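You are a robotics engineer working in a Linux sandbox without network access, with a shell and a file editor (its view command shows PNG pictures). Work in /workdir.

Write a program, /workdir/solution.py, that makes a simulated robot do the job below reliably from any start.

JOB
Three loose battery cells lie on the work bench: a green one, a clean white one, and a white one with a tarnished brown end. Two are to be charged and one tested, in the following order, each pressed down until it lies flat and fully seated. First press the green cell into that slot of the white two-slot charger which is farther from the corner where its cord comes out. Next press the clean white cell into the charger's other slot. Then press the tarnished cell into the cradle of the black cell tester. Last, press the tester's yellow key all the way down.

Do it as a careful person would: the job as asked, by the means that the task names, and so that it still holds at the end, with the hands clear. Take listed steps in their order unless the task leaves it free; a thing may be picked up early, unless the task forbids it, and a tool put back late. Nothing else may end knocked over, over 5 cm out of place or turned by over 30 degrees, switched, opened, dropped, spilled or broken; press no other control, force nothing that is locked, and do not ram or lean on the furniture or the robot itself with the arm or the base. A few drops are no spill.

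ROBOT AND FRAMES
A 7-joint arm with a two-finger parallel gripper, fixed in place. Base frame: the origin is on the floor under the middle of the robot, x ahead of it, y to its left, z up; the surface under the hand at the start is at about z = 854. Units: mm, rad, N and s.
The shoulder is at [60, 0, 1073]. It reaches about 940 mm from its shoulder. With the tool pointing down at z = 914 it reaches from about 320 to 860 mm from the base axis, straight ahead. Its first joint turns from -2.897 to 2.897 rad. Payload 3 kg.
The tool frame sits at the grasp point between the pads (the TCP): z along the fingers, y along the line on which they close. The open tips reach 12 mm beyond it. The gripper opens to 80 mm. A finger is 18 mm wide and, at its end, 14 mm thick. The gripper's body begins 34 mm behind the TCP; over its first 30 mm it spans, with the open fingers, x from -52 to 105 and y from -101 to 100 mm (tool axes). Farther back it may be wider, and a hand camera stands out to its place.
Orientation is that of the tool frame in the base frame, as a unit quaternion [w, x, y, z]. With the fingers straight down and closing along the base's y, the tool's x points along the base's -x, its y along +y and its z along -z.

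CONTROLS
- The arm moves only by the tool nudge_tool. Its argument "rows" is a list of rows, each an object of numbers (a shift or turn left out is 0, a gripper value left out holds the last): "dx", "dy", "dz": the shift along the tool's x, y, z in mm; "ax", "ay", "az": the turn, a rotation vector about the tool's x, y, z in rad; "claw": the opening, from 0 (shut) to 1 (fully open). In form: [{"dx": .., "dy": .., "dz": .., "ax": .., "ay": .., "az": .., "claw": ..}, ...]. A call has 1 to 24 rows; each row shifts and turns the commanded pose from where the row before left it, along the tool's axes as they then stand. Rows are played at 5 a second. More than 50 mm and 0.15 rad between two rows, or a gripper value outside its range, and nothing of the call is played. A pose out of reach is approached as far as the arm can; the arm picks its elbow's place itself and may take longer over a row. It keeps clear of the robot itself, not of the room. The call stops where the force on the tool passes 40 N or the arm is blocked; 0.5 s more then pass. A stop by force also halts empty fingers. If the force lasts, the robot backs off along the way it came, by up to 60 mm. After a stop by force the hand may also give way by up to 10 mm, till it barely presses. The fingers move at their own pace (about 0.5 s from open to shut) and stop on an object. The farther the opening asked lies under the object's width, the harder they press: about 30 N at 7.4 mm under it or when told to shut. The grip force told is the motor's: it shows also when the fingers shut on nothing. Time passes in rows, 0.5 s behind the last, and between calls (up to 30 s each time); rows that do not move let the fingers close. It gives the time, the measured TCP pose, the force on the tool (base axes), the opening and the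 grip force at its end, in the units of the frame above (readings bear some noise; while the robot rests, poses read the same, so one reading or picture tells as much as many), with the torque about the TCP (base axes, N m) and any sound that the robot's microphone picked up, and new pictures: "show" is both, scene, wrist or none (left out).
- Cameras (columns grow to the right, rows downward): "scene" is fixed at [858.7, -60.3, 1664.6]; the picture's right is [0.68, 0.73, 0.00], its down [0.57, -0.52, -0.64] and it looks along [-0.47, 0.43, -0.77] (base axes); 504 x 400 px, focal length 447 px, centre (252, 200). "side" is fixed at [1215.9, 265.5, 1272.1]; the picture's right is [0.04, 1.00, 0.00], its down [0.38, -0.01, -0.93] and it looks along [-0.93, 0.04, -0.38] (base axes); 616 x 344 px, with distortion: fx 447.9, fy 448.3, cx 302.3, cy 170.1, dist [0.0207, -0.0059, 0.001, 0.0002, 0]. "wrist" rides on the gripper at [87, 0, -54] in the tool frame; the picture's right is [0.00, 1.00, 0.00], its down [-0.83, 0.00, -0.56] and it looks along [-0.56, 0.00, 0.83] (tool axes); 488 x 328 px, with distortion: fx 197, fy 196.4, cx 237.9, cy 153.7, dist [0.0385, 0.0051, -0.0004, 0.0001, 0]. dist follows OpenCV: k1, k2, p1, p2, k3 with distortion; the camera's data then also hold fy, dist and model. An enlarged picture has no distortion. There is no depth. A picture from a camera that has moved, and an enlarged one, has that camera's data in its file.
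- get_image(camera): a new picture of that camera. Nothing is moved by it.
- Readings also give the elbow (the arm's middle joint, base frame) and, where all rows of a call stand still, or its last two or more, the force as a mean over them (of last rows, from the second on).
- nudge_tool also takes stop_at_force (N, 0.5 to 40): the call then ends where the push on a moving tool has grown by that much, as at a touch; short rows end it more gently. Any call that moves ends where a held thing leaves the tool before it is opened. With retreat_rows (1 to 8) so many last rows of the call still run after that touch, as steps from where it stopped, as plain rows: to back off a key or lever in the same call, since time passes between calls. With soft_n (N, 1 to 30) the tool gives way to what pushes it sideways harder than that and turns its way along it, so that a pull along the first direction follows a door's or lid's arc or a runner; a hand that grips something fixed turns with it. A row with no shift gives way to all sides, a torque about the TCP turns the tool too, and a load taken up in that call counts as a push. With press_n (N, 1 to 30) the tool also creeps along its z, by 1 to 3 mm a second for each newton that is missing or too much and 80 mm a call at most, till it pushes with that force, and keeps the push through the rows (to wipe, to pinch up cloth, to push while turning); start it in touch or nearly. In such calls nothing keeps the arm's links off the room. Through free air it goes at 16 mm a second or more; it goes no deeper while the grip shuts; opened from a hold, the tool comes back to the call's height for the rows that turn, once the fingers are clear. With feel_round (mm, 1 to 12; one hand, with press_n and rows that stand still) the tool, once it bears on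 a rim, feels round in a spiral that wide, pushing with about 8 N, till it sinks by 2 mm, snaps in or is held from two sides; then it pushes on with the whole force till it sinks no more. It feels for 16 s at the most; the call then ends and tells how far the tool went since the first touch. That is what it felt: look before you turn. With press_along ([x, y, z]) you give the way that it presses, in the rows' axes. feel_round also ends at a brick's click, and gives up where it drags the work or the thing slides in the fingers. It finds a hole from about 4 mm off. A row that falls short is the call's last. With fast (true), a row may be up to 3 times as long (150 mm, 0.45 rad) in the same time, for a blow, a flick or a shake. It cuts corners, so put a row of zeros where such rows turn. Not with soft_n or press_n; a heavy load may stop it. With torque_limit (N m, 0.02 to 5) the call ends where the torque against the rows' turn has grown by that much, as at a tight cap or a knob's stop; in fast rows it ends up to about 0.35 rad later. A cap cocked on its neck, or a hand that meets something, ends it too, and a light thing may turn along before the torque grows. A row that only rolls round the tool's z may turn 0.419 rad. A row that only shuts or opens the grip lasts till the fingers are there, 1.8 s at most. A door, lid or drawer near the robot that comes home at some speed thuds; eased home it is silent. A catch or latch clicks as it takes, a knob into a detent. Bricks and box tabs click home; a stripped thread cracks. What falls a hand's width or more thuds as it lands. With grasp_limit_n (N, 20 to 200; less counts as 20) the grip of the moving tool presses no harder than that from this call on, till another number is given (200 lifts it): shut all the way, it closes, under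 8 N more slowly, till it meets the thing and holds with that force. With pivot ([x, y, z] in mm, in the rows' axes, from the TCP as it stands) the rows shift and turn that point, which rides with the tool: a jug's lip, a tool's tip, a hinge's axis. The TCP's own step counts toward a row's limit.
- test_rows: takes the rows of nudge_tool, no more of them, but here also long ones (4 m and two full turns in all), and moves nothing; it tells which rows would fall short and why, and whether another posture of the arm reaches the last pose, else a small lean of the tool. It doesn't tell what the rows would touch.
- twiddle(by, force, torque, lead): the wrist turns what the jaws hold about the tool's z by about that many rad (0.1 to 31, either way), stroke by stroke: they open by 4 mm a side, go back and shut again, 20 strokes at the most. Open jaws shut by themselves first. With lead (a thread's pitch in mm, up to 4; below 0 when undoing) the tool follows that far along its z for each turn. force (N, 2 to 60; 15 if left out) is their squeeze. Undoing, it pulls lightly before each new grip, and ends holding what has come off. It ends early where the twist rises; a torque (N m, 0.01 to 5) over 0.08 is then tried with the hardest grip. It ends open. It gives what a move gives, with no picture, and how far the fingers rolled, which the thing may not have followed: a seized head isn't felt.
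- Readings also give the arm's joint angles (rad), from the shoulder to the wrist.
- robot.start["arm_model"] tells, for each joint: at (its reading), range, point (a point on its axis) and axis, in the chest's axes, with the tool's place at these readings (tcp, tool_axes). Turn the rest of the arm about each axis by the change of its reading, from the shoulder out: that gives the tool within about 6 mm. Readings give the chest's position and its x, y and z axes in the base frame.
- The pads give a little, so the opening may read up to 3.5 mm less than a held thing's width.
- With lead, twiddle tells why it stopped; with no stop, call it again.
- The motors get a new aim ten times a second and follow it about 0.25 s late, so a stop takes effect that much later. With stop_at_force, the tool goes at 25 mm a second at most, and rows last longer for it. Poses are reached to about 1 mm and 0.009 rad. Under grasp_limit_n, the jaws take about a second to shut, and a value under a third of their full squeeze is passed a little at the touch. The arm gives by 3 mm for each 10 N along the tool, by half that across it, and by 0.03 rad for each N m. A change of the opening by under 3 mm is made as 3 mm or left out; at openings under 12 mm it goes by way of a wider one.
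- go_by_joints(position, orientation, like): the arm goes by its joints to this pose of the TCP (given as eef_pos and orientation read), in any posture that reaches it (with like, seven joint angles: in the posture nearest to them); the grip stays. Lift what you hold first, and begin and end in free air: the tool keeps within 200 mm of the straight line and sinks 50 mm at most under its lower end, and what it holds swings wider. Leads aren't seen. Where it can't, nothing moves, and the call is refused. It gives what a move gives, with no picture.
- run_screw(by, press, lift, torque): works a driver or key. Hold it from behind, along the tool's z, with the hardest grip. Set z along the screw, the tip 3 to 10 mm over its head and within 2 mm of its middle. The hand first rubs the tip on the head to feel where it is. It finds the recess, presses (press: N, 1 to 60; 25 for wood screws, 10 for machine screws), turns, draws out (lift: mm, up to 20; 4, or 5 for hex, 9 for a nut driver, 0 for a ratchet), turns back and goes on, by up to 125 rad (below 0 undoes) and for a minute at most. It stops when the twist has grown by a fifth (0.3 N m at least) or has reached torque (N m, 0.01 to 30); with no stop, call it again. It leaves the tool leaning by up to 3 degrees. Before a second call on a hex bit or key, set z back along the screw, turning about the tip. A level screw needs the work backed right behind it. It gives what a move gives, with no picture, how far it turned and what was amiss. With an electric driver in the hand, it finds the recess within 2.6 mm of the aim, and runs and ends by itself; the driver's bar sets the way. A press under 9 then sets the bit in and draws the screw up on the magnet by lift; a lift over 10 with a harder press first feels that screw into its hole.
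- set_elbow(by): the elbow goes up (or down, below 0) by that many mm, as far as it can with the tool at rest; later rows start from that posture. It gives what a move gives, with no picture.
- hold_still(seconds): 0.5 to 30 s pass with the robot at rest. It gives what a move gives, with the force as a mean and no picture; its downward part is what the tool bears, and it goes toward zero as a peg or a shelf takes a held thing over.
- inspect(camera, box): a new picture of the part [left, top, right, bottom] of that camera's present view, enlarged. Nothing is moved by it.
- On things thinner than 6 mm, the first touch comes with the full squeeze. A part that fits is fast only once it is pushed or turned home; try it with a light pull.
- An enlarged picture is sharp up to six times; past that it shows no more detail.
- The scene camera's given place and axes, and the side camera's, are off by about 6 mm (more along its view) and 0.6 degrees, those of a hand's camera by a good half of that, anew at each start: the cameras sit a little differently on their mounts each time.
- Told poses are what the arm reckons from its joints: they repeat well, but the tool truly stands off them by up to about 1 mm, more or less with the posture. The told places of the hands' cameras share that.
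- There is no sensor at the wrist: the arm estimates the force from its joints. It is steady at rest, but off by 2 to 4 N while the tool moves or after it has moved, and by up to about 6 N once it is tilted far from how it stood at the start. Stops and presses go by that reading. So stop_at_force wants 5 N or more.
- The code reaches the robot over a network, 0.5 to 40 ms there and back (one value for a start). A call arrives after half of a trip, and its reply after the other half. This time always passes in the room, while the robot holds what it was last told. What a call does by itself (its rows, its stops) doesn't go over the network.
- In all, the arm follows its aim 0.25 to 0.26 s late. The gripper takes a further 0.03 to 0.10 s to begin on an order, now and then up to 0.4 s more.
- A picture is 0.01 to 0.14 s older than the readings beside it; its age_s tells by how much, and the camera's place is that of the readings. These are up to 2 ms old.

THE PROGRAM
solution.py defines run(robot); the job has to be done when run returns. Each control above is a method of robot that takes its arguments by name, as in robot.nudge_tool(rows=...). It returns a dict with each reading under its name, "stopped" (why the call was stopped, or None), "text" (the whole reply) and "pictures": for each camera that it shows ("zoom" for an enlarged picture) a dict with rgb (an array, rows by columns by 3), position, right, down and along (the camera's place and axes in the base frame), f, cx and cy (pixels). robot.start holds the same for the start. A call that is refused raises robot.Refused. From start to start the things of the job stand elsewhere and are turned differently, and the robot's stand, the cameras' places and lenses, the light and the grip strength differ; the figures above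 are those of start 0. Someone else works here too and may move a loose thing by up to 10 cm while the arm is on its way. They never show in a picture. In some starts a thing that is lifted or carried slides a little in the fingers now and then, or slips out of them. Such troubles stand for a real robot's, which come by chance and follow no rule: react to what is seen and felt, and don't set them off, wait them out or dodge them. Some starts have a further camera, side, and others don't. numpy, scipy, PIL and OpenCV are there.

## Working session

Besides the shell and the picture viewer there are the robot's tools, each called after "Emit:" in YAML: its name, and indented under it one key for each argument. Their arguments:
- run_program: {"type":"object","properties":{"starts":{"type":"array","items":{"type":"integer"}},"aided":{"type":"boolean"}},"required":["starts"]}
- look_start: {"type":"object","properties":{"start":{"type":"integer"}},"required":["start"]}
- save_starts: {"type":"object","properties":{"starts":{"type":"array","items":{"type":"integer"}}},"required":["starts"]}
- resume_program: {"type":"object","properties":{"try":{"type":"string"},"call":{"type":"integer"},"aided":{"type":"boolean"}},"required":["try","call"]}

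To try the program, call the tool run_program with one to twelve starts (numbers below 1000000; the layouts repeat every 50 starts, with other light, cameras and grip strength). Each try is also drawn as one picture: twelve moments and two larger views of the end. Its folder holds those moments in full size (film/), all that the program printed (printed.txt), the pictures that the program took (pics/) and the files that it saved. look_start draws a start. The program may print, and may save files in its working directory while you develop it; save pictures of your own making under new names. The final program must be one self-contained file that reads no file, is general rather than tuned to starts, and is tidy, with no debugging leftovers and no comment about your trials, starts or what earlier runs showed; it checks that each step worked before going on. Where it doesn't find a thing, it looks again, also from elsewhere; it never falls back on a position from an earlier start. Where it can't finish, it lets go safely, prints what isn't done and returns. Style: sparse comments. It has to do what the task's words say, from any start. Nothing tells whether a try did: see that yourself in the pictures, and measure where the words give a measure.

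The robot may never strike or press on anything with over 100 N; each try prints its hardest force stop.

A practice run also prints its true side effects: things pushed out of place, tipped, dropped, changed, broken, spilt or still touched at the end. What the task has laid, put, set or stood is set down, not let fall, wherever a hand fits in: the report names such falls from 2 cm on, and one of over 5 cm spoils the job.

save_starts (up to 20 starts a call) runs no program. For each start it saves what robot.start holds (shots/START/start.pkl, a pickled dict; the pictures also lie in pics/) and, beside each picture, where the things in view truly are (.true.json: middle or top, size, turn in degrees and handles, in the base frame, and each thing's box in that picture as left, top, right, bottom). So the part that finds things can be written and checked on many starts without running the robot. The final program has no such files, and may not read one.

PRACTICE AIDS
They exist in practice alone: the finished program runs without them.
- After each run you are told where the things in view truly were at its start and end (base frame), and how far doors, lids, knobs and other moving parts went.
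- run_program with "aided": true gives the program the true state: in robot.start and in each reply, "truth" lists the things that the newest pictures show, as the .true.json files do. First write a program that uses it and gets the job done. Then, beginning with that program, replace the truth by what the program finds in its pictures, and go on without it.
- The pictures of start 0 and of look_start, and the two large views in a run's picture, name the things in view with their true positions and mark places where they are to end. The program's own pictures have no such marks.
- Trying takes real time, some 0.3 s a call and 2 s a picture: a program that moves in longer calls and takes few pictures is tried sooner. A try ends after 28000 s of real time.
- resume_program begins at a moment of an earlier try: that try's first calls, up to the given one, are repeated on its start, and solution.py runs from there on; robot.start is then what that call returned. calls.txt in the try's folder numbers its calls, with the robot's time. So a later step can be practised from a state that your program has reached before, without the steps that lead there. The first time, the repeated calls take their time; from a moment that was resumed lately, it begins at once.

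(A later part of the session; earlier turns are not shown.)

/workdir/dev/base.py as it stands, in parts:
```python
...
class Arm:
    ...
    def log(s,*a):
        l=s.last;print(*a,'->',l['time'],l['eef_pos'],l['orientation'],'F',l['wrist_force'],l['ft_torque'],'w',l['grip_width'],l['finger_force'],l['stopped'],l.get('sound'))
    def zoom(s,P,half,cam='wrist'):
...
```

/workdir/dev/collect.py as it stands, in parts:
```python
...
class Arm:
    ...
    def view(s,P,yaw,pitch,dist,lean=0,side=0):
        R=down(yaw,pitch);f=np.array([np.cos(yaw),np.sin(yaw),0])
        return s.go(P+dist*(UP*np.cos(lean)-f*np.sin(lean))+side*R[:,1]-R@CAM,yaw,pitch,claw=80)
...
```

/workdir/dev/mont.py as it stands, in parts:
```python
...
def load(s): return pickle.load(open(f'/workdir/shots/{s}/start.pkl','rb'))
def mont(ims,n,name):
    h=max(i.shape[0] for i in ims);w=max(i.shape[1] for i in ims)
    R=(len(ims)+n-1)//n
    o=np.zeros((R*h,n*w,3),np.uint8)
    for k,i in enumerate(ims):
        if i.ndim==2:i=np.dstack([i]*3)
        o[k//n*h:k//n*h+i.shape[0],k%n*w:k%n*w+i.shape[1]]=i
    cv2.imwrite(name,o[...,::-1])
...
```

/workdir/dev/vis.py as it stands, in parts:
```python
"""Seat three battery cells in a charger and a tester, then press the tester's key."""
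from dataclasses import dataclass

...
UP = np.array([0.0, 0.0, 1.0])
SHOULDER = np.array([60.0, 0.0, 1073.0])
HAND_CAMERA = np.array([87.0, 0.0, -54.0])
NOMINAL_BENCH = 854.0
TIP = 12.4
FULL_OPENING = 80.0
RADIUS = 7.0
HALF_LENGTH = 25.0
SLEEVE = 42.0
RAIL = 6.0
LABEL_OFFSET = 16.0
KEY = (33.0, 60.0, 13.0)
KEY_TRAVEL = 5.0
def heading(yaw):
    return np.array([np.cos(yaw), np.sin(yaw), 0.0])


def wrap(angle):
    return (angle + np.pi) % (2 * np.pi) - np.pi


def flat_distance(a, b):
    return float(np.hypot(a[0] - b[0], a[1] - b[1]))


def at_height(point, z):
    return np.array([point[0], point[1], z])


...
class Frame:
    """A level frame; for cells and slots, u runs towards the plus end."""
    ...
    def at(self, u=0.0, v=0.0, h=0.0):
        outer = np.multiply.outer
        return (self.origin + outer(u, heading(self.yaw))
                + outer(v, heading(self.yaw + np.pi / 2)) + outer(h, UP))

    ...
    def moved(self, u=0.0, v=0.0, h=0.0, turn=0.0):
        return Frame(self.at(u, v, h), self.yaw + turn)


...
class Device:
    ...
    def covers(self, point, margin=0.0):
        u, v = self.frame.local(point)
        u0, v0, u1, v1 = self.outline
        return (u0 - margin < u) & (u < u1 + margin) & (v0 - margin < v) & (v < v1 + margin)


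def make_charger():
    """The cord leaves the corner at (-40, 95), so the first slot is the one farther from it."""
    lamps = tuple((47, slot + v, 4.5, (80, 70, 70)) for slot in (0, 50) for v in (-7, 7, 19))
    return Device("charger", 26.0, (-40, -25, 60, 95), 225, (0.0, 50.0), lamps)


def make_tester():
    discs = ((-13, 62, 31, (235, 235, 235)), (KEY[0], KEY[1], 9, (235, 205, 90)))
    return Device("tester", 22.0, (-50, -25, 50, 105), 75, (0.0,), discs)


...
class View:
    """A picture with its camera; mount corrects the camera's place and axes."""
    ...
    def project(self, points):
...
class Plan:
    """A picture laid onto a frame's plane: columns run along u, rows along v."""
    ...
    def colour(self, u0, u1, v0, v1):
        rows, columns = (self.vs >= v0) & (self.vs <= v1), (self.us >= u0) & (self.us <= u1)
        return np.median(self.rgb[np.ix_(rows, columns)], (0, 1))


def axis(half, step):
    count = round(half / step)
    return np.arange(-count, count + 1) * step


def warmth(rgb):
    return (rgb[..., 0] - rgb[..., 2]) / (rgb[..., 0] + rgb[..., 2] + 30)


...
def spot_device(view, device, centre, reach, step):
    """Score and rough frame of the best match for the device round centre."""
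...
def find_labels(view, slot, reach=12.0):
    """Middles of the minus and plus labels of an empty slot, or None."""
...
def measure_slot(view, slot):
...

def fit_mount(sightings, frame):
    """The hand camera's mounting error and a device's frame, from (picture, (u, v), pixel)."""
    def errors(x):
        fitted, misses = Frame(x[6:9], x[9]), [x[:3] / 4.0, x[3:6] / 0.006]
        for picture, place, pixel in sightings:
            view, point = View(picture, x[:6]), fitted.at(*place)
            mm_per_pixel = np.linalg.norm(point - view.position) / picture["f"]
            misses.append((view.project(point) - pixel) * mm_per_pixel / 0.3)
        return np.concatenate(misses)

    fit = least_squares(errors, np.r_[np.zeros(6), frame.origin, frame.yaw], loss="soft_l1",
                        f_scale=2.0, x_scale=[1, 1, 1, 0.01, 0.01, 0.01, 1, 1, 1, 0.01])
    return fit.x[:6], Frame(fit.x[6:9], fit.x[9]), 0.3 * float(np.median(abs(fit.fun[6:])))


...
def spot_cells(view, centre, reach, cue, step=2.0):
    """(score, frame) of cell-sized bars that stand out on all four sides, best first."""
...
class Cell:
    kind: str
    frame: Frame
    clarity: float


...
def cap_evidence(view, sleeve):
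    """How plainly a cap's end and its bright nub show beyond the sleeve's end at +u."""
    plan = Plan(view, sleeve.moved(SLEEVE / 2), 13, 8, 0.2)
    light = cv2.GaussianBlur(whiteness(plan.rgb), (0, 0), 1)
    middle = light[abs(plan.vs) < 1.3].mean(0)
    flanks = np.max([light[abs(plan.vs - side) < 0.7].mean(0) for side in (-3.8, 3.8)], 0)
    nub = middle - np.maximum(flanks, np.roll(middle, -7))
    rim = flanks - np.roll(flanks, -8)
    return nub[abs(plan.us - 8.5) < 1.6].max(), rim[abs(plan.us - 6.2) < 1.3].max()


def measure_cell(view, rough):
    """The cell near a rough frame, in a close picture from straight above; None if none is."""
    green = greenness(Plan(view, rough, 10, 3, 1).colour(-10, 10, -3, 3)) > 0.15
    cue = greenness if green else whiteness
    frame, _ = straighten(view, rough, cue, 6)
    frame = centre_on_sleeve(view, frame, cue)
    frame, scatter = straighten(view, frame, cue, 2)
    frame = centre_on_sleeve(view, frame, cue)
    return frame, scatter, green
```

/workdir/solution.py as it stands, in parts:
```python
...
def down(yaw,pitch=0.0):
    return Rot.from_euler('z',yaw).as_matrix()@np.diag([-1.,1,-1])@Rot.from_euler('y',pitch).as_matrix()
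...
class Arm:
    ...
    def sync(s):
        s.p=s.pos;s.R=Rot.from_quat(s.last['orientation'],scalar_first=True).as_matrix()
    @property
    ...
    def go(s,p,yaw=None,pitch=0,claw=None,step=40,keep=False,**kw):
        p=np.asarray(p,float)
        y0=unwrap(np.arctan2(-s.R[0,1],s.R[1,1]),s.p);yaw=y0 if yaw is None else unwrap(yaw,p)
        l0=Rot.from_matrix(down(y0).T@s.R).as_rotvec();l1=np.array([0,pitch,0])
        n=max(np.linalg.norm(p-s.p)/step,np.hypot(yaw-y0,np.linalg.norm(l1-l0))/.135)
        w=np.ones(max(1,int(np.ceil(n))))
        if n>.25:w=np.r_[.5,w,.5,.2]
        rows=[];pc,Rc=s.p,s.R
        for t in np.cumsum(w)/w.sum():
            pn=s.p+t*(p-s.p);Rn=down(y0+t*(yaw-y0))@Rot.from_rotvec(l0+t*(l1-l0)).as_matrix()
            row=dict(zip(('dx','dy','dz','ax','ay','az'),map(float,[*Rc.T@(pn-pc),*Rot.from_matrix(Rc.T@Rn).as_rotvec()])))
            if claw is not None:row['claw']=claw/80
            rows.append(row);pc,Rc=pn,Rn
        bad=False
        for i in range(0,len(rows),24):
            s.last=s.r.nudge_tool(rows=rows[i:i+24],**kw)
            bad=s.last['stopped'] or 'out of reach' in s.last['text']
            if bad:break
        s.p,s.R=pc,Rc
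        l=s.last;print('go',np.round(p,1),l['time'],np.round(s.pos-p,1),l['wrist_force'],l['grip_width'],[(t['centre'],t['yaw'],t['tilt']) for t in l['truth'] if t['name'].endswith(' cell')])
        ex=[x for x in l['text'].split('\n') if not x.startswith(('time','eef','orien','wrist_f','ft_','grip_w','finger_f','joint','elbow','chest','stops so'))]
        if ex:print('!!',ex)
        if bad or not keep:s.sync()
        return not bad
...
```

View /workdir/dev/a.png

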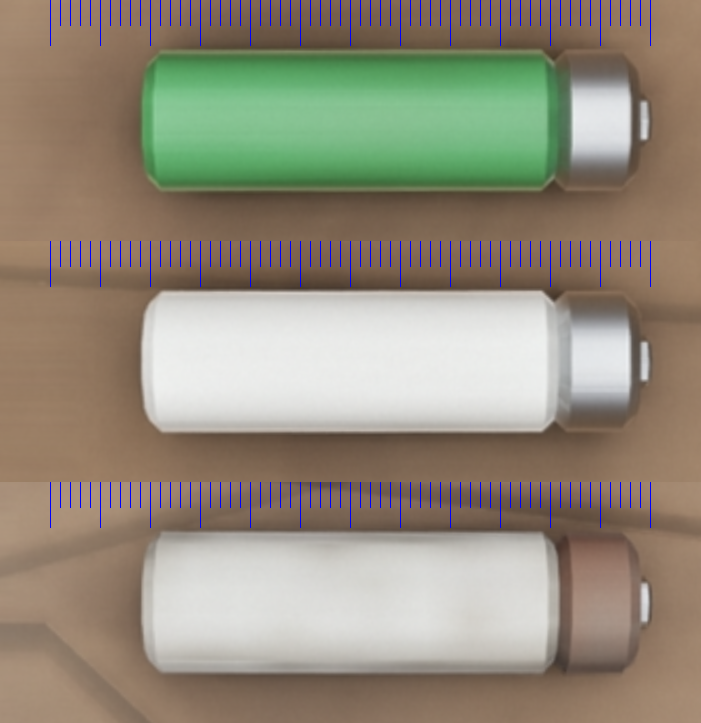

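```bash
cd /workdir; python3 - <<'E'
s=open('dev/vis.py').read()
s=s.replace("SLEEVE = 42.0","SLEEVE = 41.4\nSLEEVE_OFFSET = 4.7").replace("abs(plan.us - 8.5) < 1.6","abs(plan.us - 8.7) < 1.6").replace("abs(plan.us - 6.2) < 1.3","abs(plan.us - 6.6) < 1.3")
s=s.replace("""    return nub[abs(plan.us - 8.7) < 1.6].max(), rim[abs(plan.us - 6.6) < 1.3].max()""","""    return nub[abs(plan.us - 8.7) < 1.6].max() + min(rim[abs(plan.us - 6.6) < 1.3].max(), 0.2)""")
s=s.replace("""    return frame, scatter, green
""","""    ahead, behind = cap_evidence(view, frame), cap_evidence(view, frame.moved(turn=np.pi))
    if scatter > 0.3 or max(ahead, behind) < 0.25 or abs(ahead - behind) < 0.12:
        return None
    frame = frame.moved(turn=0.0 if ahead > behind else np.pi).moved(SLEEVE_OFFSET)
    plan = Plan(view, frame, HALF_LENGTH, 3, 0.5)
    sleeve, cap = plan.colour(-20, 10, -3, 3), plan.colour(18, 22, -2.5, 2.5)
    if green:
        return Cell("green", frame)
    if abs(warmth(sleeve)) > 0.13:
        return None
    return Cell("tarnished" if warmth(cap) - warmth(sleeve) > 0.045 else "white", frame)


def pose_in_grip(view, tcp, tool_axes, plus_ahead):
    \"\"\"(shift ahead, depth under the TCP, pitch) of the held cell, from its outline.\"\"\"
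    def arc(x, first, last):
        angle = np.radians(np.linspace(first, last, 11))
        return np.column_stack([np.full(11, x), 6.85 * np.sin(angle), -6.85 * np.cos(angle)])

    def edge(y):
        return np.column_stack([np.linspace(11, 22, 7), np.full(7, y), np.full(7, -0.7)])

    near, far = (23.9, -22.8) if plus_ahead else (22.8, -23.9)
    curves = [arc(near, 105, 255), arc(near, -75, 75), arc(far, -50, 50), edge(-6.85), edge(6.85),
              arc(-15.0, -50, 50) if plus_ahead else arc(16.8, -75, 75)]
    poses = np.stack(np.meshgrid(axis(14, 0.35), 7 + axis(7, 0.35), axis(0.3, 0.03)), -1).reshape(-1, 3)
    shift, depth, pitch = poses.T[..., None]
    image = cv2.GaussianBlur(np.log(view.rgb + 20), (0, 0), 1.5)
    slopes = np.stack(np.gradient(image, axis=(1, 0)), -1)
    scores = -0.5 * abs(pitch[:, 0]) - 0.01 * abs(shift[:, 0])
    for x, y, z in (curve.T for curve in curves):
        local = np.stack(np.broadcast_arrays(x * np.cos(pitch) - z * np.sin(pitch) - shift, y,
                                             x * np.sin(pitch) + z * np.cos(pitch) + depth), -1)
        pixels = view.project(tcp + local @ tool_axes.T)
        normals = np.gradient(pixels, axis=1)[..., ::-1] * (1, -1)
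        normals /= np.linalg.norm(normals, axis=-1, keepdims=True)
        column, row = np.moveaxis(np.clip(pixels, 0, np.array(image.shape[1::-1]) - 1).astype(int), -1, 0)
        across = np.linalg.norm(np.einsum("npcd,npd->npc", slopes[row, column], normals), axis=-1)
        scores += (across / (across + 0.06)).mean(1)
    return poses[np.argmax(scores)], scores.max()
""").replace("    clarity: float\n","")
open('dev/vis.py','w').write(s)
E
cat > dev/t4.py <<'E'
import sys,time;sys.path.insert(0,'/workdir/dev')
from vis import *
from mont import *
M=pickle.load(open('dev/M.pkl','rb'))
for s in range(1,7):
    D=pickle.load(open(f'runs/006_start{s}/d.pkl','rb'));m,F=M[s];o=[]
    for d in D:
        if d['tag'][:-1] in('lift','hover'):
            c=min([t for t in d['truth'] if t['name'].endswith(' cell')],key=lambda t:np.linalg.norm(t['centre']-d['pos']))
            R=Rotation.from_quat(d['q'],scalar_first=True).as_matrix();e=R.T@(c['centre']-d['pos']);t0=time.time()
            p,sc=pose_in_grip(View(d['pic'],m),d['pos'],R,heading(np.radians(c['yaw']))@R[:,0]<0)
            o.append(f"[{p[0]+e[0]:.1f} {p[1]-e[2]:.1f} {p[2]:.2f} s{sc:.1f}]")
    print(s,*o)
print(time.time()-t0)
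o=[]
for s in range(38):
    T=json.load(open(f'/workdir/shots/{s}/pics/000_scene.true.json'))['things']
    b=[t for t in T if t['name']=='front charger bay'][0];F=Frame(np.array(b['top']),np.radians(b['yaw']))
    C=[Frame(np.array(t['centre']),np.radians(t['yaw'])) for t in T if t['name'].endswith(' cell')]
    for k,c in enumerate(C):
        P=c.at(*np.meshgrid(axis(9,1),axis(24,1)))
        B=[(F.moved(10,35),50,60,'ch'),(F.moved(210,15),50,65,'te'),(F.moved(431,-28),110,14,'li')]+[(x,25,7,'ce') for x in C if x is not c]
        d,n=min((np.hypot(np.maximum(abs(f.local(P)[0])-a,0),np.maximum(abs(f.local(P)[1])-bb,0)).min(),n) for f,a,bb,n in B)
        if d<22:o.append((s,k,n,round(d)))
print(o)
E
python3 dev/t4.py
```

```text
1 [0.8 0.9 0.00 s4.2] [2.1 1.3 0.00 s3.4] [0.8 1.2 0.00 s3.0] [0.9 1.1 0.00 s3.4] [0.3 0.5 0.00 s3.9] [0.4 0.7 0.00 s3.3]
2 [3.3 1.7 0.00 s4.0] [1.6 1.9 0.00 s3.7] [1.9 1.5 0.00 s3.7] [2.2 2.1 0.00 s3.8] [10.8 2.9 -0.18 s3.3] [-1.0 -0.3 -0.03 s4.6]
3 [1.3 1.0 0.00 s3.5] [-1.9 -2.5 -0.06 s3.5] [1.9 0.8 0.00 s2.9] [1.6 0.7 0.00 s3.6] [1.0 -0.0 0.00 s3.8] [1.3 -0.9 0.00 s3.1]
4 [0.9 0.4 0.00 s4.3] [0.9 -0.2 0.00 s3.4] [1.0 0.5 0.00 s2.8] [-0.6 -1.4 -0.03 s3.2] [1.2 -0.3 0.00 s3.5] [-1.1 -3.6 0.03 s3.0]
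5 [2.1 0.8 0.00 s3.3] [2.1 -0.2 0.00 s3.4] [14.0 2.5 -0.30 s3.1] [13.8 2.5 -0.30 s3.0] [0.3 -1.0 0.00 s3.6] [0.1 -2.1 0.00 s3.3]
6 [1.2 0.3 0.00 s3.6] [0.9 1.1 0.00 s3.6] [1.1 0.1 0.00 s3.7] [2.0 1.0 0.00 s3.6] [2.1 0.8 0.00 s3.9] [0.7 -1.1 0.03 s3.3]
0.6637566089630127
[(6, 1, 'ce', 10), (20, 2, 'li', 0), (29, 2, 'te', 4), (32, 2, 'li', 3)]
```

```bash
cd /workdir; cat > dev/t5.py <<'E'
import sys,time;sys.path.insert(0,'/workdir/dev')
from vis import *
from mont import *
M=pickle.load(open('dev/M.pkl','rb'));I=[]
for s,k in((5,1),(2,2),(2,0),(3,1),(4,2),(1,0)):
  for tag in('grip','lift'):
    D=pickle.load(open(f'runs/006_start{s}/d.pkl','rb'));m,F=M[s];g=lambda t:[d for d in D if d['tag']==t][0]
    t=g(f'top{k}');d=g(f'{tag}{k}')
    L=spot_cells(View(g(f'wide{k}')['pic'],m),at_height(t['P'],F.origin[2]-19.3),120,whiteness if k else greenness)
    f=measure_cell(View(t['pic'],m),L[0][1]).frame;f=Frame(f.origin+d['pos']-g(f'grip{k}')['pos'],f.yaw)
    v=View(d['pic'],m);o=d['pic']['rgb'].copy();a=np.radians(np.arange(0,360,15))
    for u,r in((-23.8,6.9),(22.7,6.9)):
        for p in v.project(f.at(u+0*a,r*np.sin(a),r*np.cos(a))):cv2.circle(o,(int(p[0]),int(p[1])),0,(255,0,0),-1)
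    c=int(v.project(f.origin)[0]);I.append(cv2.resize(o[:,c-75:c+75],None,fx=1.5,fy=1.5))
mont(I[0::2]+I[1::2],6,'dev/a.png')
E
python3 dev/t5.py
```

```text
(no output)
```

View /workdir/dev/a.png

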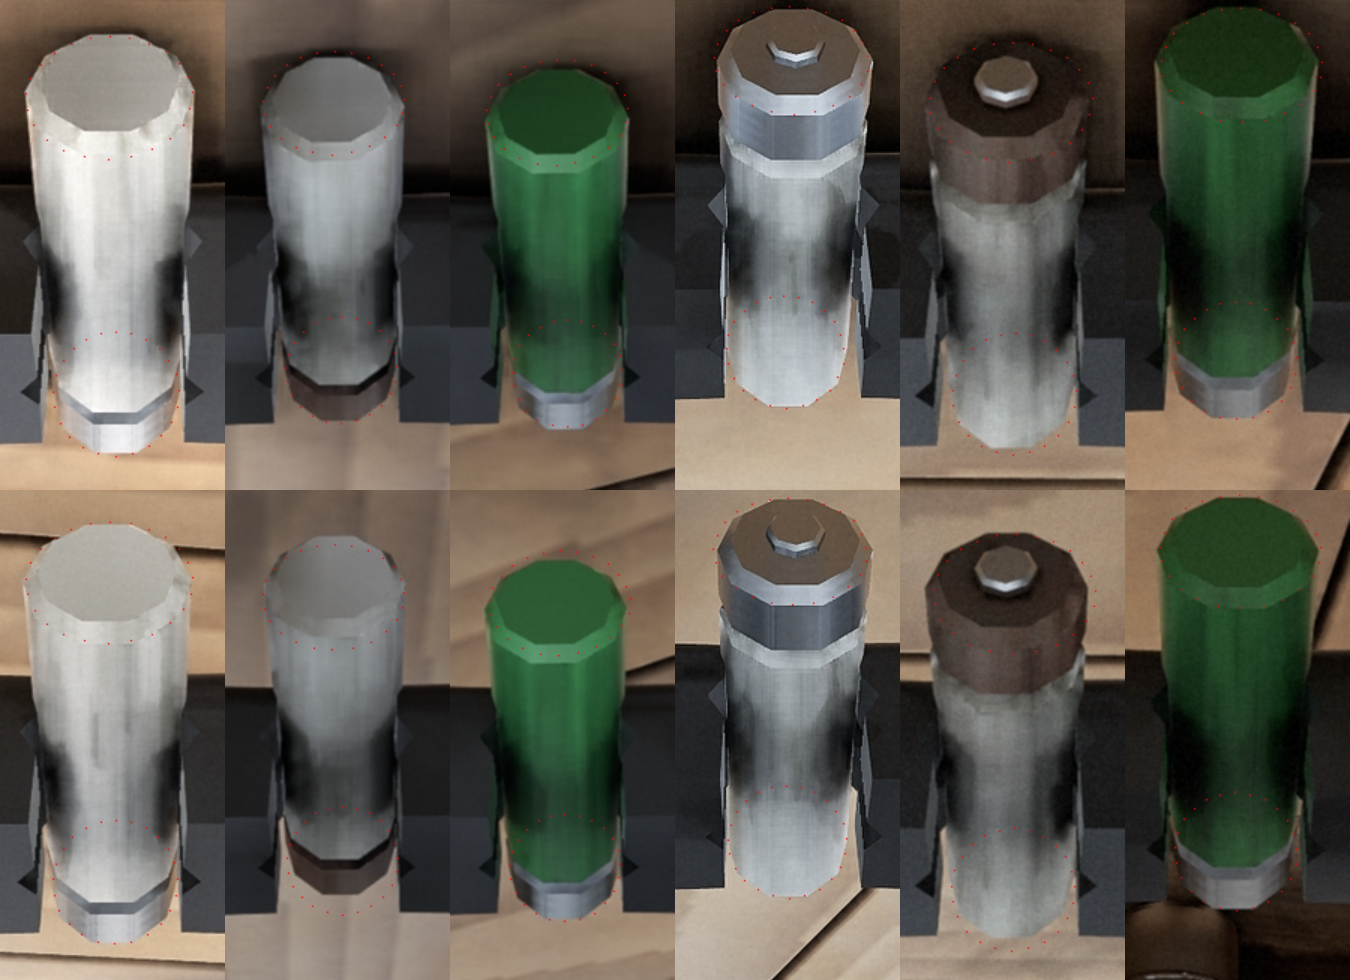

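```bash
cd /workdir; python3 - <<'E'
s=open('dev/vis.py').read()
open('dev/grip_old.py','w').write(s[s.index("def pose_in_grip"):])
s=s[:s.index("def pose_in_grip")].rstrip()+"\n"
open('dev/vis.py','w').write(s)
E
cat > dev/ctl.py <<'E'


# ---------------------------------------------------------------- arm

class Setback(Exception):
    """A step did not work out; it may be tried again."""


def tool_axes(yaw, lean=0.0):
    """Fingers down, the hand camera facing along yaw; lean tips the camera further down."""
    return (Rotation.from_euler("z", yaw) * Rotation.from_euler("y", np.pi + lean)).as_matrix()


def bearing(point):
    return np.arctan2(point[1] - SHOULDER[1], point[0] - SHOULDER[0])


def wrist_turn(yaw, point):
    """The yaw against the arm's plane, counted so that it never crosses the wrist's stop."""
    return wrap(yaw - bearing(point) - np.pi / 4) + np.pi / 4


def wrist_allows(yaw, point):
    return -1.95 < wrist_turn(yaw, point) < 3.4


class Arm:
    def __init__(self, robot):
        self.robot = robot
        self.state = robot.start
        self.mount = np.zeros(6)
        self.lens = robot.start["pictures"]["wrist"]
        self.lens_axes = {k: self.axes.T @ self.lens[k] for k in ("right", "down", "along")}

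    @property
    def position(self):
        return np.array(self.state["eef_pos"], float)

    @property
    def axes(self):
        return Rotation.from_quat(np.roll(self.state["orientation"], -1)).as_matrix()

    @property
    def yaw(self):
        return np.arctan2(-self.axes[0, 1], self.axes[1, 1])

    @property
    def force(self):
        return np.array(self.state["wrist_force"], float)

    @property
    def holding(self):
        return self.state["grip_width"] > 6 and self.state["finger_force"] > 5

    def play(self, rows, **options):
        for first in range(0, len(rows), 24):
            self.state = self.robot.nudge_tool(rows=rows[first:first + 24], **options)
            if self.state["stopped"] or "out of reach" in self.state["text"]:
                raise Setback(self.state["stopped"] or "a pose was out of reach")

    def rows_to(self, target, yaw, lean=0.0, pace=40.0, turn_pace=0.135):
        """A straight move that starts and ends gently."""
        start, axes = self.position, self.axes
        first = bearing(start) + wrist_turn(self.yaw, start)
        turn = bearing(target) + wrist_turn(yaw, target) - first
        tilt = Rotation.from_matrix(tool_axes(first).T @ axes).as_rotvec()
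        tipping = np.array([0.0, lean, 0.0]) - tilt
        length = max(np.linalg.norm(target - start) / pace,
                     np.hypot(turn, np.linalg.norm(tipping)) / turn_pace)
        shares = np.r_[0.5, np.ones(int(length)), 0.5, 0.2] if length > 0.1 else np.ones(1)
        rows, place = [], start
        for t in np.cumsum(shares) / shares.sum():
            next_place = start + t * (target - start)
            next_axes = tool_axes(first + t * turn) @ Rotation.from_rotvec(tilt + t * tipping).as_matrix()
            change = np.r_[axes.T @ (next_place - place),
                           Rotation.from_matrix(axes.T @ next_axes).as_rotvec()]
            rows.append(dict(zip(("dx", "dy", "dz", "ax", "ay", "az"), change.tolist())))
            place, axes = next_place, next_axes
        return rows

    def reaches(self, target, yaw, lean=0.0):
        if not wrist_allows(yaw, target):
            return False
        reply = self.robot.test_rows(rows=self.rows_to(target, yaw, lean, 120.0, 0.4))
        return "short" not in reply["text"]

    def move(self, target, yaw=None, lean=0.0, opening=None, pace=40.0, **options):
        rows = self.rows_to(target, self.yaw if yaw is None else yaw, lean, pace)
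        if opening is not None:
            rows[0]["claw"] = opening / FULL_OPENING
        self.play(rows, **options)

    def settle(self, target, yaw, **options):
        """Move, then take up what the joints' friction left over."""
        self.move(target, yaw, **options)
        for _ in range(3):
            if flat_distance(target, self.position) > 0.5:
                self.move(self.position + 0.7 * (target - self.position), yaw)

    def shift(self, offset, rows=1):
        step = self.axes.T @ offset / rows
        self.play([dict(zip(("dx", "dy", "dz"), step.tolist()))] * rows)

    def rise(self, z):
        gap = z - self.position[2]
        if gap > 2:
            self.shift(gap * UP, int(gap / 20) + 1)

    def grip(self, opening):
        self.play([{"claw": opening / FULL_OPENING}, {"dz": 0.0}])

    def press(self, bottom, limit=32.0, firm=12.0, stride=4.0):
        """Push down till the tool stands firm near the height bottom, or the force is at limit.

        Side loads are steered out on the way. Eases off again and returns the height reached.
        """
        start, bias = self.position, self.force
        pushed, rest_z, rest_force = np.zeros(3), np.inf, 0.0
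        for _ in range(40):
            force, z = self.force - bias, self.position[2]
            if z < rest_z - 0.3:
                rest_z, rest_force = z, force[2]
            if (force[2] > limit or self.force[2] > 35 or z < bottom - 4
                    or (z < bottom + 1.2 and force[2] > rest_force + firm)):
                break
            step = np.clip(0.6 * (start - self.position + 0.2 * force), -1, 1)
            step[2] = -np.clip((limit - force[2]) / 2.5, 1, stride)
            self.shift(step, 2)
            pushed += step
        self.shift(self.position - start - pushed, 2)
        return z

    def camera(self):
        pose = {k: self.axes @ v for k, v in self.lens_axes.items()}
        return View({**self.lens, **pose, "position": self.position + self.axes @ HAND_CAMERA},
                    self.mount)

    def look(self, point=None, radius=None):
        """The hand camera's whole view, or the surroundings of a point enlarged."""
        self.state = self.robot.hold_still(seconds=0.5)
        if point is None:
            return View(self.robot.get_image(camera="wrist")["pictures"]["wrist"], self.mount)
        ring = point + radius * np.array([heading(a) for a in np.arange(12) * np.pi / 6])
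        size = np.array(self.lens["rgb"].shape[1::-1])
        pixels = np.clip(self.camera().project(ring), 0, size)
        half = size / 2 * max((np.ptp(pixels, axis=0) / size).max(), 1 / 6)
        middle = np.clip((pixels.min(0) + pixels.max(0)) / 2, half, size - half)
        box = np.r_[middle - half, middle + half].astype(int).tolist()
        return View(self.robot.inspect(camera="wrist", box=box)["pictures"]["zoom"], self.mount)


# ---------------------------------------------------------------- the job

class Job:
    def __init__(self, robot):
        self.robot, self.arm = robot, Arm(robot)
        self.charger, self.tester = make_charger(), make_tester()
        self.bench = NOMINAL_BENCH
        self.last_seen = {}

    def travel(self, target, yaw, lean=0.0, opening=None):
        self.arm.rise(self.bench + 75)
        self.arm.move(target, yaw, lean, opening)

    def hover(self, point, distance, yaws=None, lean=0.3, slant=0.0):
        """Bring the hand camera over a point, or slant radians short of it."""
        if yaws is None:
            yaws = [self.arm.yaw] + [bearing(point) + turn for turn in (0.8, 1.6, 0.0, 2.3, 3.0)]
        self.arm.rise(self.bench + 75)
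        for yaw in yaws:
            target = (point + distance * (np.cos(slant) * UP - np.sin(slant) * heading(yaw))
                      - tool_axes(yaw, lean) @ HAND_CAMERA)
            if self.arm.reaches(target, yaw, lean):
                self.travel(target, yaw, lean, None if self.arm.holding else FULL_OPENING)
                return True
        return False

    def fixed_views(self):
        for name in ("scene", "side"):
            if name in self.robot.start["pictures"]:
                yield View(self.robot.get_image(camera=name)["pictures"][name])

    def device_leads(self, device):
        if device.frame is not None:
            yield device.frame
        centre = at_height(SHOULDER, self.bench + device.height)
        for view in chain([View(self.robot.start["pictures"]["scene"])], self.fixed_views()):
            score, frame = spot_device(view, device, centre, 900, 4.0)
            if score > 0.52:
                yield frame

    def find_device(self, device, slot=0.0):
        for lead in self.device_leads(device):
            middle = lead.at(0, 35)
            if not self.hover(middle, 260, slant=0.2, lean=0.15):
                continue
            score, rough = spot_device(self.arm.look(), device, middle, 180, 2.0)
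            if score > 0.5 and self.hover(rough.at(v=slot), 200, slant=0.1, lean=0.15):
                device.frame = rough
                if self.refresh(device, slot, 50):
                    return
        raise Setback(f"the {device.name} was not found")

    def refresh(self, device, slot, radius=32):
        expected = device.frame.moved(v=slot)
        found = measure_slot(self.arm.look(expected.origin, radius), expected)
        if found is not None:
            device.frame = found.moved(v=-slot)
        return found is not None

    def calibrate(self):
        """Learn the hand camera's mounting and the bench's height from views round the charger."""
        frame, sightings = self.charger.frame, []
        middle = frame.at(v=25)
        for turn, distance, lean, slant in ((0.2, 150, 0, 0.25), (0.2, 170, 0.4, 0), (1.57, 230, 0, 0.35),
                                            (1.57, 150, -0.3, 0.6), (2.9, 170, 0.4, 0), (2.9, 150, 0, 0.25)):
            yaws = [frame.yaw + turn + extra for extra in (0, -0.3, 0.3, 0.6)]
            if not self.hover(middle, distance, yaws, lean, slant):
                continue
            view = self.arm.look(middle, 55)
            for slot in self.charger.slots:
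                for end, point in zip((-1, 1), find_labels(view, frame.moved(v=slot), 16) or ()):
                    sightings.append((view.picture, (end * LABEL_OFFSET, slot), view.project(point)))
        if len(sightings) < 14:
            raise Setback("too few of the charger's marks were seen")
        mount, frame, error = fit_mount(sightings, frame)
        if error > 0.5:
            raise Setback("the views of the charger disagree")
        self.arm.mount, self.charger.frame = mount, frame
        self.bench = frame.origin[2] - self.charger.height

    def in_work_area(self, point):
        u, v = self.charger.frame.local(point)
        return -400 < u < 520 and -420 < v < 150 and 250 < flat_distance(point, (0, 0)) < 860

    def cell_leads(self, kind):
        if kind in self.last_seen:
            yield self.last_seen[kind]
        cue = greenness if kind == "green" else whiteness
        centre = at_height(self.charger.frame.at(60, -130), self.bench + RADIUS)
        for view in chain([View(self.robot.start["pictures"]["scene"])], self.fixed_views()):
            places = [frame.origin for _, frame in spot_cells(view, centre, 550, cue)
                      if self.in_work_area(frame.origin)]
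            for place in places[:3]:
                if all(flat_distance(place, seen) > 30 for seen in self.last_seen.values()):
                    yield place
        grid = [self.charger.frame.at(u, v) for u in range(-250, 500, 170) for v in (-280, -130, 20)]
        yield from sorted(filter(self.in_work_area, grid), key=lambda p: flat_distance(p, self.arm.position))

    def find_cell(self, kind):
        cue = greenness if kind == "green" else whiteness
        for lead in self.cell_leads(kind):
            lead = at_height(lead, self.bench + RADIUS)
            if not self.hover(lead, 240):
                continue
            for score, rough in spot_cells(self.arm.look(), lead, 220, cue)[:3]:
                if score < 0.13 or not self.in_work_area(rough.origin):
                    continue
                if self.charger.covers(rough.origin) or self.tester.covers(rough.origin):
                    continue
                if flat_distance(self.arm.camera().position, rough.origin) > 20:
                    if not self.hover(rough.origin, 200):
                        continue
                cell = measure_cell(self.arm.look(rough.origin, 42), rough)
                if cell is not None:
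                    self.last_seen[cell.kind] = cell.frame.origin
                    if cell.kind == kind:
                        return cell.frame
        raise Setback(f"the {kind} cell was not found")

    def pick(self, kind, slot):
        arm = self.arm
        cell = self.find_cell(kind)
        low = at_height(cell.origin, self.bench + TIP)

        def effort(flip):
            here, there = wrist_turn(cell.yaw + flip, low), wrist_turn(slot.yaw + flip, slot.origin)
            return abs(here - there) + abs(here - 0.5) + 10 * (not wrist_allows(slot.yaw + flip, slot.origin))

        flip = next((f for f in sorted((0.0, np.pi), key=effort) if arm.reaches(low, cell.yaw + f)), None)
        if flip is None:
            raise Setback(f"the {kind} cell is out of reach")
        yaw = cell.yaw + flip
        self.travel(low + 60 * UP, yaw)
        cue = greenness if kind == "green" else whiteness
        still = spot_cells(arm.look(), cell.origin, 25, cue, 1.0)
        if not still or flat_distance(still[0][1].origin, cell.origin) > 12:
            raise Setback(f"the {kind} cell has moved")
        arm.settle(low + 25 * UP, yaw, opening=21)
        arm.move(low + 3 * UP, yaw, stop_at_force=8)
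        touch = arm.press(low[2], limit=4.5, stride=1.5)
        arm.shift(0.6 * UP)
        arm.grip(0)
        if not 11 < arm.state["grip_width"] < 15.5:
            raise Setback(f"the {kind} cell was missed")
        arm.look(arm.position - 6 * UP, 33)
        return flip

    def carry(self, kind, target, yaw):
        try:
            self.arm.move(target, yaw, pace=30)
        finally:
            self.last_seen[kind] = self.arm.position
        if not self.arm.holding:
            raise Setback(f"the {kind} cell slipped out")

    def insert(self, kind, device, v):
        arm = self.arm
        slot = device.frame.moved(v=v)
        flip = self.pick(kind, slot)
        self.carry(kind, at_height(arm.position, self.bench + 68), arm.yaw)
        self.carry(kind, slot.at(h=62) + 35 * heading(slot.yaw + flip), slot.yaw + flip)
        if not self.refresh(device, v):
            self.find_device(device, v)
        slot = device.frame.moved(v=v)
        arm.settle(slot.at(h=38), slot.yaw + flip)
        arm.look(arm.position - 6 * UP, 33)
        if not arm.holding:
            raise Setback(f"the {kind} cell slipped out")
        arm.move(slot.at(h=30), slot.yaw + flip, pace=5)
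        on_rails = arm.press(slot.origin[2] + RAIL + TIP, firm=8)
        arm.grip(22)
        arm.rise(slot.origin[2] + 42)
        arm.grip(0)
        arm.settle(slot.at(h=38), slot.yaw + flip)
        seated = arm.press(slot.origin[2] + 2 * RADIUS + TIP)
        print("heights", on_rails - slot.origin[2] - TIP, seated - slot.origin[2] - TIP)
        self.hover(slot.origin, 150, lean=0.15, slant=0.1)
        arm.look(slot.origin, 55)

    def press_key(self):
        arm, key = self.arm, self.tester.frame.at(*KEY)
        self.travel(key + 50 * UP, arm.yaw, opening=0)
        arm.settle(key + (TIP + 5) * UP, arm.yaw, pace=15)
        print("key", arm.press(key[2] + TIP - KEY_TRAVEL, firm=8) - key[2] - TIP)


def run(robot):
    job = Job(robot)
    job.find_device(job.charger)
    job.calibrate()
    job.find_device(job.tester)
    for kind, device, v in (("green", job.charger, 0), ("white", job.charger, 50), ("tarnished", job.tester, 0)):
        for _ in range(4):
            try:
                job.insert(kind, device, v)
                break
            except Setback as e:
                print("SETBACK", e)
    job.press_key()
    job.arm.rise(job.bench + 180)
E
sed -i 's/^from dataclasses import dataclass/&\nfrom itertools import chain/' dev/vis.py
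cat > dev/wrap.py <<'E'


_run = run
def run(robot):
    import sys, pickle, traceback, time
    log = open("log.txt", "w"); out = sys.stdout; sys.stdout = log
    np.set_printoptions(precision=2, suppress=True, linewidth=200)
    data = []; S = {"last": robot.start}
    def who():
        return "/".join(f.name for f in traceback.extract_stack() if f.filename.endswith("solution.py") and f.name not in ("run", "call", "who", "play", "w", "<genexpr>", "<lambda>", "attempt"))
    class Proxy:
        start = {k: v for k, v in robot.start.items() if k != "truth"}; Refused = robot.Refused
        def __getattr__(self, n):
            def call(**kw):
                r = getattr(robot, n)(**kw); T = r.pop("truth", None) or []; S["n"] = S.get("n", 0) + 1
                if n == "test_rows": print(S["n"], "test", r["text"].replace("\n", " | ")[:230]); return r
                if r.get("pictures"):
                    data.append(dict(n=S["n"], tag=who(), pic=list(r["pictures"].values())[0], truth=T, pos=np.array(S["last"]["eef_pos"]), q=S["last"]["orientation"])); return r
                S["last"] = r; p = np.array(r["eef_pos"]); R = Rotation.from_quat(np.roll(r["orientation"], -1)).as_matrix()
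                c = min([t for t in T if t["name"].endswith(" cell")], key=lambda t: np.linalg.norm(t["centre"] - p), default=None)
                e = "" if c is None or np.linalg.norm(c["centre"] - p) > 120 else f"cell {np.round(R.T @ (c['centre'] - p), 1)} t{c['tilt']}"
                ex = [x for x in r["text"].split("\n") if not x.startswith(("time", "eef", "orien", "wrist_f", "ft_", "grip_w", "finger_f", "joint", "elbow", "chest", "stops so", "mean f"))]
                print(S["n"], who(), r["time"], r["eef_pos"], r["wrist_force"], r["grip_width"], r["finger_force"], e, "!! %s" % ex if ex else "")
                return r
            return call
    def spy(name):
        f = globals()[name]
        def w(*a, **k):
            r = f(*a, **k); print("  >", name, r[:4] if isinstance(r, list) else r)
            if name == "fit_mount": S["mount"] = r[0], r[1].origin
            return r
        globals()[name] = w
    for name in SPY:
        if name in globals(): spy(name)
    try: _run(Proxy())
    finally:
        sys.stdout = out; log.close(); pickle.dump((S.get("mount"), data), open("d.pkl", "wb"))
SPY = "spot_device measure_slot fit_mount spot_cells measure_cell track_grip measure_key".split()
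E
cat dev/vis.py dev/ctl.py dev/wrap.py > solution.py
```

```text
(no output)
```

Emit:
run_program:
  starts: [7]
  aided: true

```text
start 7: the program ran to its end; ended at 208 s after 224 calls; force stops 0; side effects: none; picture: runs/007_start7/film.png
truly, at the start (base frame, mm): rechargeable cell middle [298.0, 351.0, 858.0], turned 125.0 degrees; front charger bay top [484.0, 467.0, 877.0], turned -48.0 degrees; rechargeable cell middle [296.0, 228.0, 858.0], turned 69.0 degrees; back charger bay top [521.0, 501.0, 877.0], turned -48.0 degrees; tarnished cell middle [475.0, 152.0, 858.0], turned -48.0 degrees; tester cradle top [606.0, 295.0, 873.0], turned -48.0 degrees; cell tester test key middle [673.0, 310.0, 880.0], slid to -0.0 (shut 0.0, open 5.0); cell charger middle [517.0, 484.0, 873.0], turned -48.0 degrees; cell charger cord middle [485.0, 689.0, 865.0]; cell charger plug middle [496.0, 802.0, 971.0], turned -48.0 degrees; left work bench drawer middle [330.0, 364.0, 740.0], slid to 0.0 (shut 0.0, open 320.0)
truly, at the end (base frame, mm): rechargeable cell middle [484.0, 468.0, 884.0], turned -48.0 degrees; front charger bay top [483.0, 468.0, 877.0], turned -48.0 degrees; rechargeable cell middle [521.0, 501.0, 884.0], turned -48.0 degrees; back charger bay top [520.0, 501.0, 877.0], turned -48.0 degrees; tarnished cell middle [608.0, 295.0, 880.0], turned -48.0 degrees; tester cradle top [607.0, 295.0, 873.0], turned -48.0 degrees; cell tester test key middle [673.0, 310.0, 880.0], slid to -0.0 (shut 0.0, open 5.0); cell tester middle [636.0, 321.0, 871.0], turned -48.0 degrees; stick lighter middle [753.0, 131.0, 862.0], turned -48.0 degrees; stick lighter trigger middle [736.0, 150.0, 880.0], slid to -0.0 (shut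 0.0, open 5.0); candle snuffer middle [815.0, 182.0, 867.0], turned -48.0 degrees; cell tray middle [764.0, 478.0, 859.0], turned -48.0 degrees; cell charger middle [516.0, 484.0, 873.0], turned -48.0 degrees; lantern door middle [860.0, 559.0, 942.0], turned to 0.0 degrees (shut 0.0, open 120.0); lantern door middle [746.0, 686.0, 942.0], turned to 0.0 degrees (shut 0.0, open 120.0); candle lantern middle [905.0, 605.0, 988.0], turned -48.0 degrees
truly, parts that move: cell tester test key slides from 0 (shut) to 5 (open) mm: -0 at the start, -0 to 5 on the way, -0 at the end; left work bench drawer slides from 0 (shut) to 320 (open) mm: 0 at the start, 0 to 0 on the way, 0 at the end; lantern door turns from 0 (shut) to 120 (open) degrees: 0 at the start, 0 to 0 on the way, 0 at the end; lantern door turns from 0 (shut) to 120 (open) degrees: 0 at the start, 0 to 0 on the way, 0 at the end; stick lighter trigger slides from 0 (shut) to 5 (open) mm: -0 at the start, -0 to -0 on the way, -0 at the end; wind-up lamp crank turns from 0 (shut) to 360 (open) degrees: -0 at the start, -0 to -0 on the way, -0 at the end; lantern door turns from 0 (shut) to 120 (open) degrees: 0 at the start, 0 to 0 on the way, 0 at the end; middle work bench drawer slides from 0 (shut) to 320 (open) mm: 0 at the start, 0 to 0 on the way, 0 at the end
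```

```bash
cd /workdir; L=$(ls -d runs/* | tail -1)/log.txt; grep " test " $L | cut -d' ' -f2- | sort | uniq -c | head -8; grep -E "SETB|heights|^key|!!" $L | cut -c1-250; grep -E "press/" $L | head -24 | cut -d' ' -f2,4-
```

```text
     20 test every row is in reach
heights 4.838071731209515 12.738071731209493
heights 4.938071731209424 12.738071731209493
heights 4.838071731209515 12.738071731209493
219 press_key/press/shift 202.7 [671.8, 310.5, 893.7] [-0.9, -0.7, 3.8] 0.0 28.8 cell [-31.7  58.6  13.7] t0 !! ['heard: click']
key -6.261928268790507
insert/pick/press/shift [297.7, 349.7, 865.6] [0.5, 0.3, 1.2] 20.9 0.0 cell [-0.8 -1.   7.6] t0 
insert/pick/press/shift [297.5, 349.7, 863.1] [-0.7, -0.2, 1.5] 20.9 0.1 cell [-0.7 -1.2  5.1] t0 
insert/pick/press/shift [297.5, 349.8, 862.9] [-0.8, -0.4, 3.8] 20.9 0.0 cell [-0.7 -1.1  4.9] t0 
insert/pick/press/shift [297.5, 349.9, 862.9] [-1.3, -1.3, 7.0] 20.8 0.0 cell [-0.6 -1.1  4.9] t0 
insert/pick/press/shift [297.4, 349.7, 862.9] [-0.6, -0.5, 1.5] 20.9 0.1 cell [-0.7 -1.3  4.9] t0 
insert/press/shift [482.7, 467.5, 903.2] [-0.4, -0.7, 1.2] 12.9 37.7 cell [0.2 0.5 5.2] t0 
insert/press/shift [483.0, 467.2, 899.5] [0.0, -0.4, 2.2] 12.9 37.8 cell [-0.1  1.3  4.5] t0 
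insert/press/shift [482.7, 467.2, 899.5] [0.6, -0.5, 9.1] 12.9 38.4 cell [0.4 0.7 4.5] t1 
insert/press/shift [482.6, 467.5, 898.8] [-1.0, -2.6, 14.0] 12.9 38.0 cell [0.1 0.6 5.8] t1 
insert/press/shift [482.9, 467.5, 894.8] [-1.1, -0.7, 14.0] 12.9 37.7 cell [-0.4  1.1  4.8] t1 
insert/press/shift [482.9, 467.5, 894.7] [-0.8, -1.4, 21.1] 12.9 37.9 cell [-0.4  1.1  4.7] t1 
insert/press/shift [482.9, 467.5, 894.7] [-2.8, -3.7, 28.7] 12.9 38.3 cell [-0.4  1.1  4.7] t1 
insert/press/shift [482.8, 467.5, 894.8] [-2.0, -0.6, 4.5] 12.9 37.9 cell [-0.4  1.2  4.8] t0 
insert/press/shift [482.4, 467.1, 911.3] [-0.3, -1.5, 0.5] 0.0 29.7 cell [ 0.3  1.  21.3] t0 
insert/press/shift [482.4, 466.8, 908.8] [-0.6, -2.1, 2.7] 0.0 30.0 cell [ 0.5  1.2 18.8] t0 
insert/press/shift [482.4, 466.9, 908.6] [-2.3, -3.9, 9.6] 0.0 29.7 cell [ 0.4  1.1 18.6] t1 
insert/press/shift [482.9, 467.2, 906.2] [-1.3, -1.3, 11.3] 0.0 29.7 cell [-0.2  1.2 19.2] t3 
insert/press/shift [482.8, 467.7, 902.6] [-0.8, -0.9, 12.5] 0.0 29.3 cell [-0.6  0.9 18.6] t3 
insert/press/shift [482.8, 467.7, 902.6] [-2.3, -1.9, 18.8] 0.0 29.9 cell [-0.6  0.9 18.6] t3 
insert/press/shift [482.7, 467.7, 902.6] [-1.9, -2.8, 25.9] 0.0 29.7 cell [-0.7  0.9 18.6] t3 
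insert/press/shift [482.7, 467.7, 903.0] [-1.3, -1.1, 0.6] 0.0 29.2 cell [-0.6  1.2 19. ] t2 
insert/pick/press/shift [295.8, 228.1, 865.5] [-0.5, 0.6, 0.7] 21.3 0.0 cell [ 0.  -0.2  7.5] t0 
insert/pick/press/shift [295.8, 228.0, 864.7] [-0.1, 0.7, 0.7] 21.3 0.0 cell [-0.1 -0.2  6.7] t0 
insert/pick/press/shift [295.9, 228.2, 863.0] [0.3, 0.5, 0.8] 21.3 0.0 cell [ 0.1 -0.1  5. ] t0 
```

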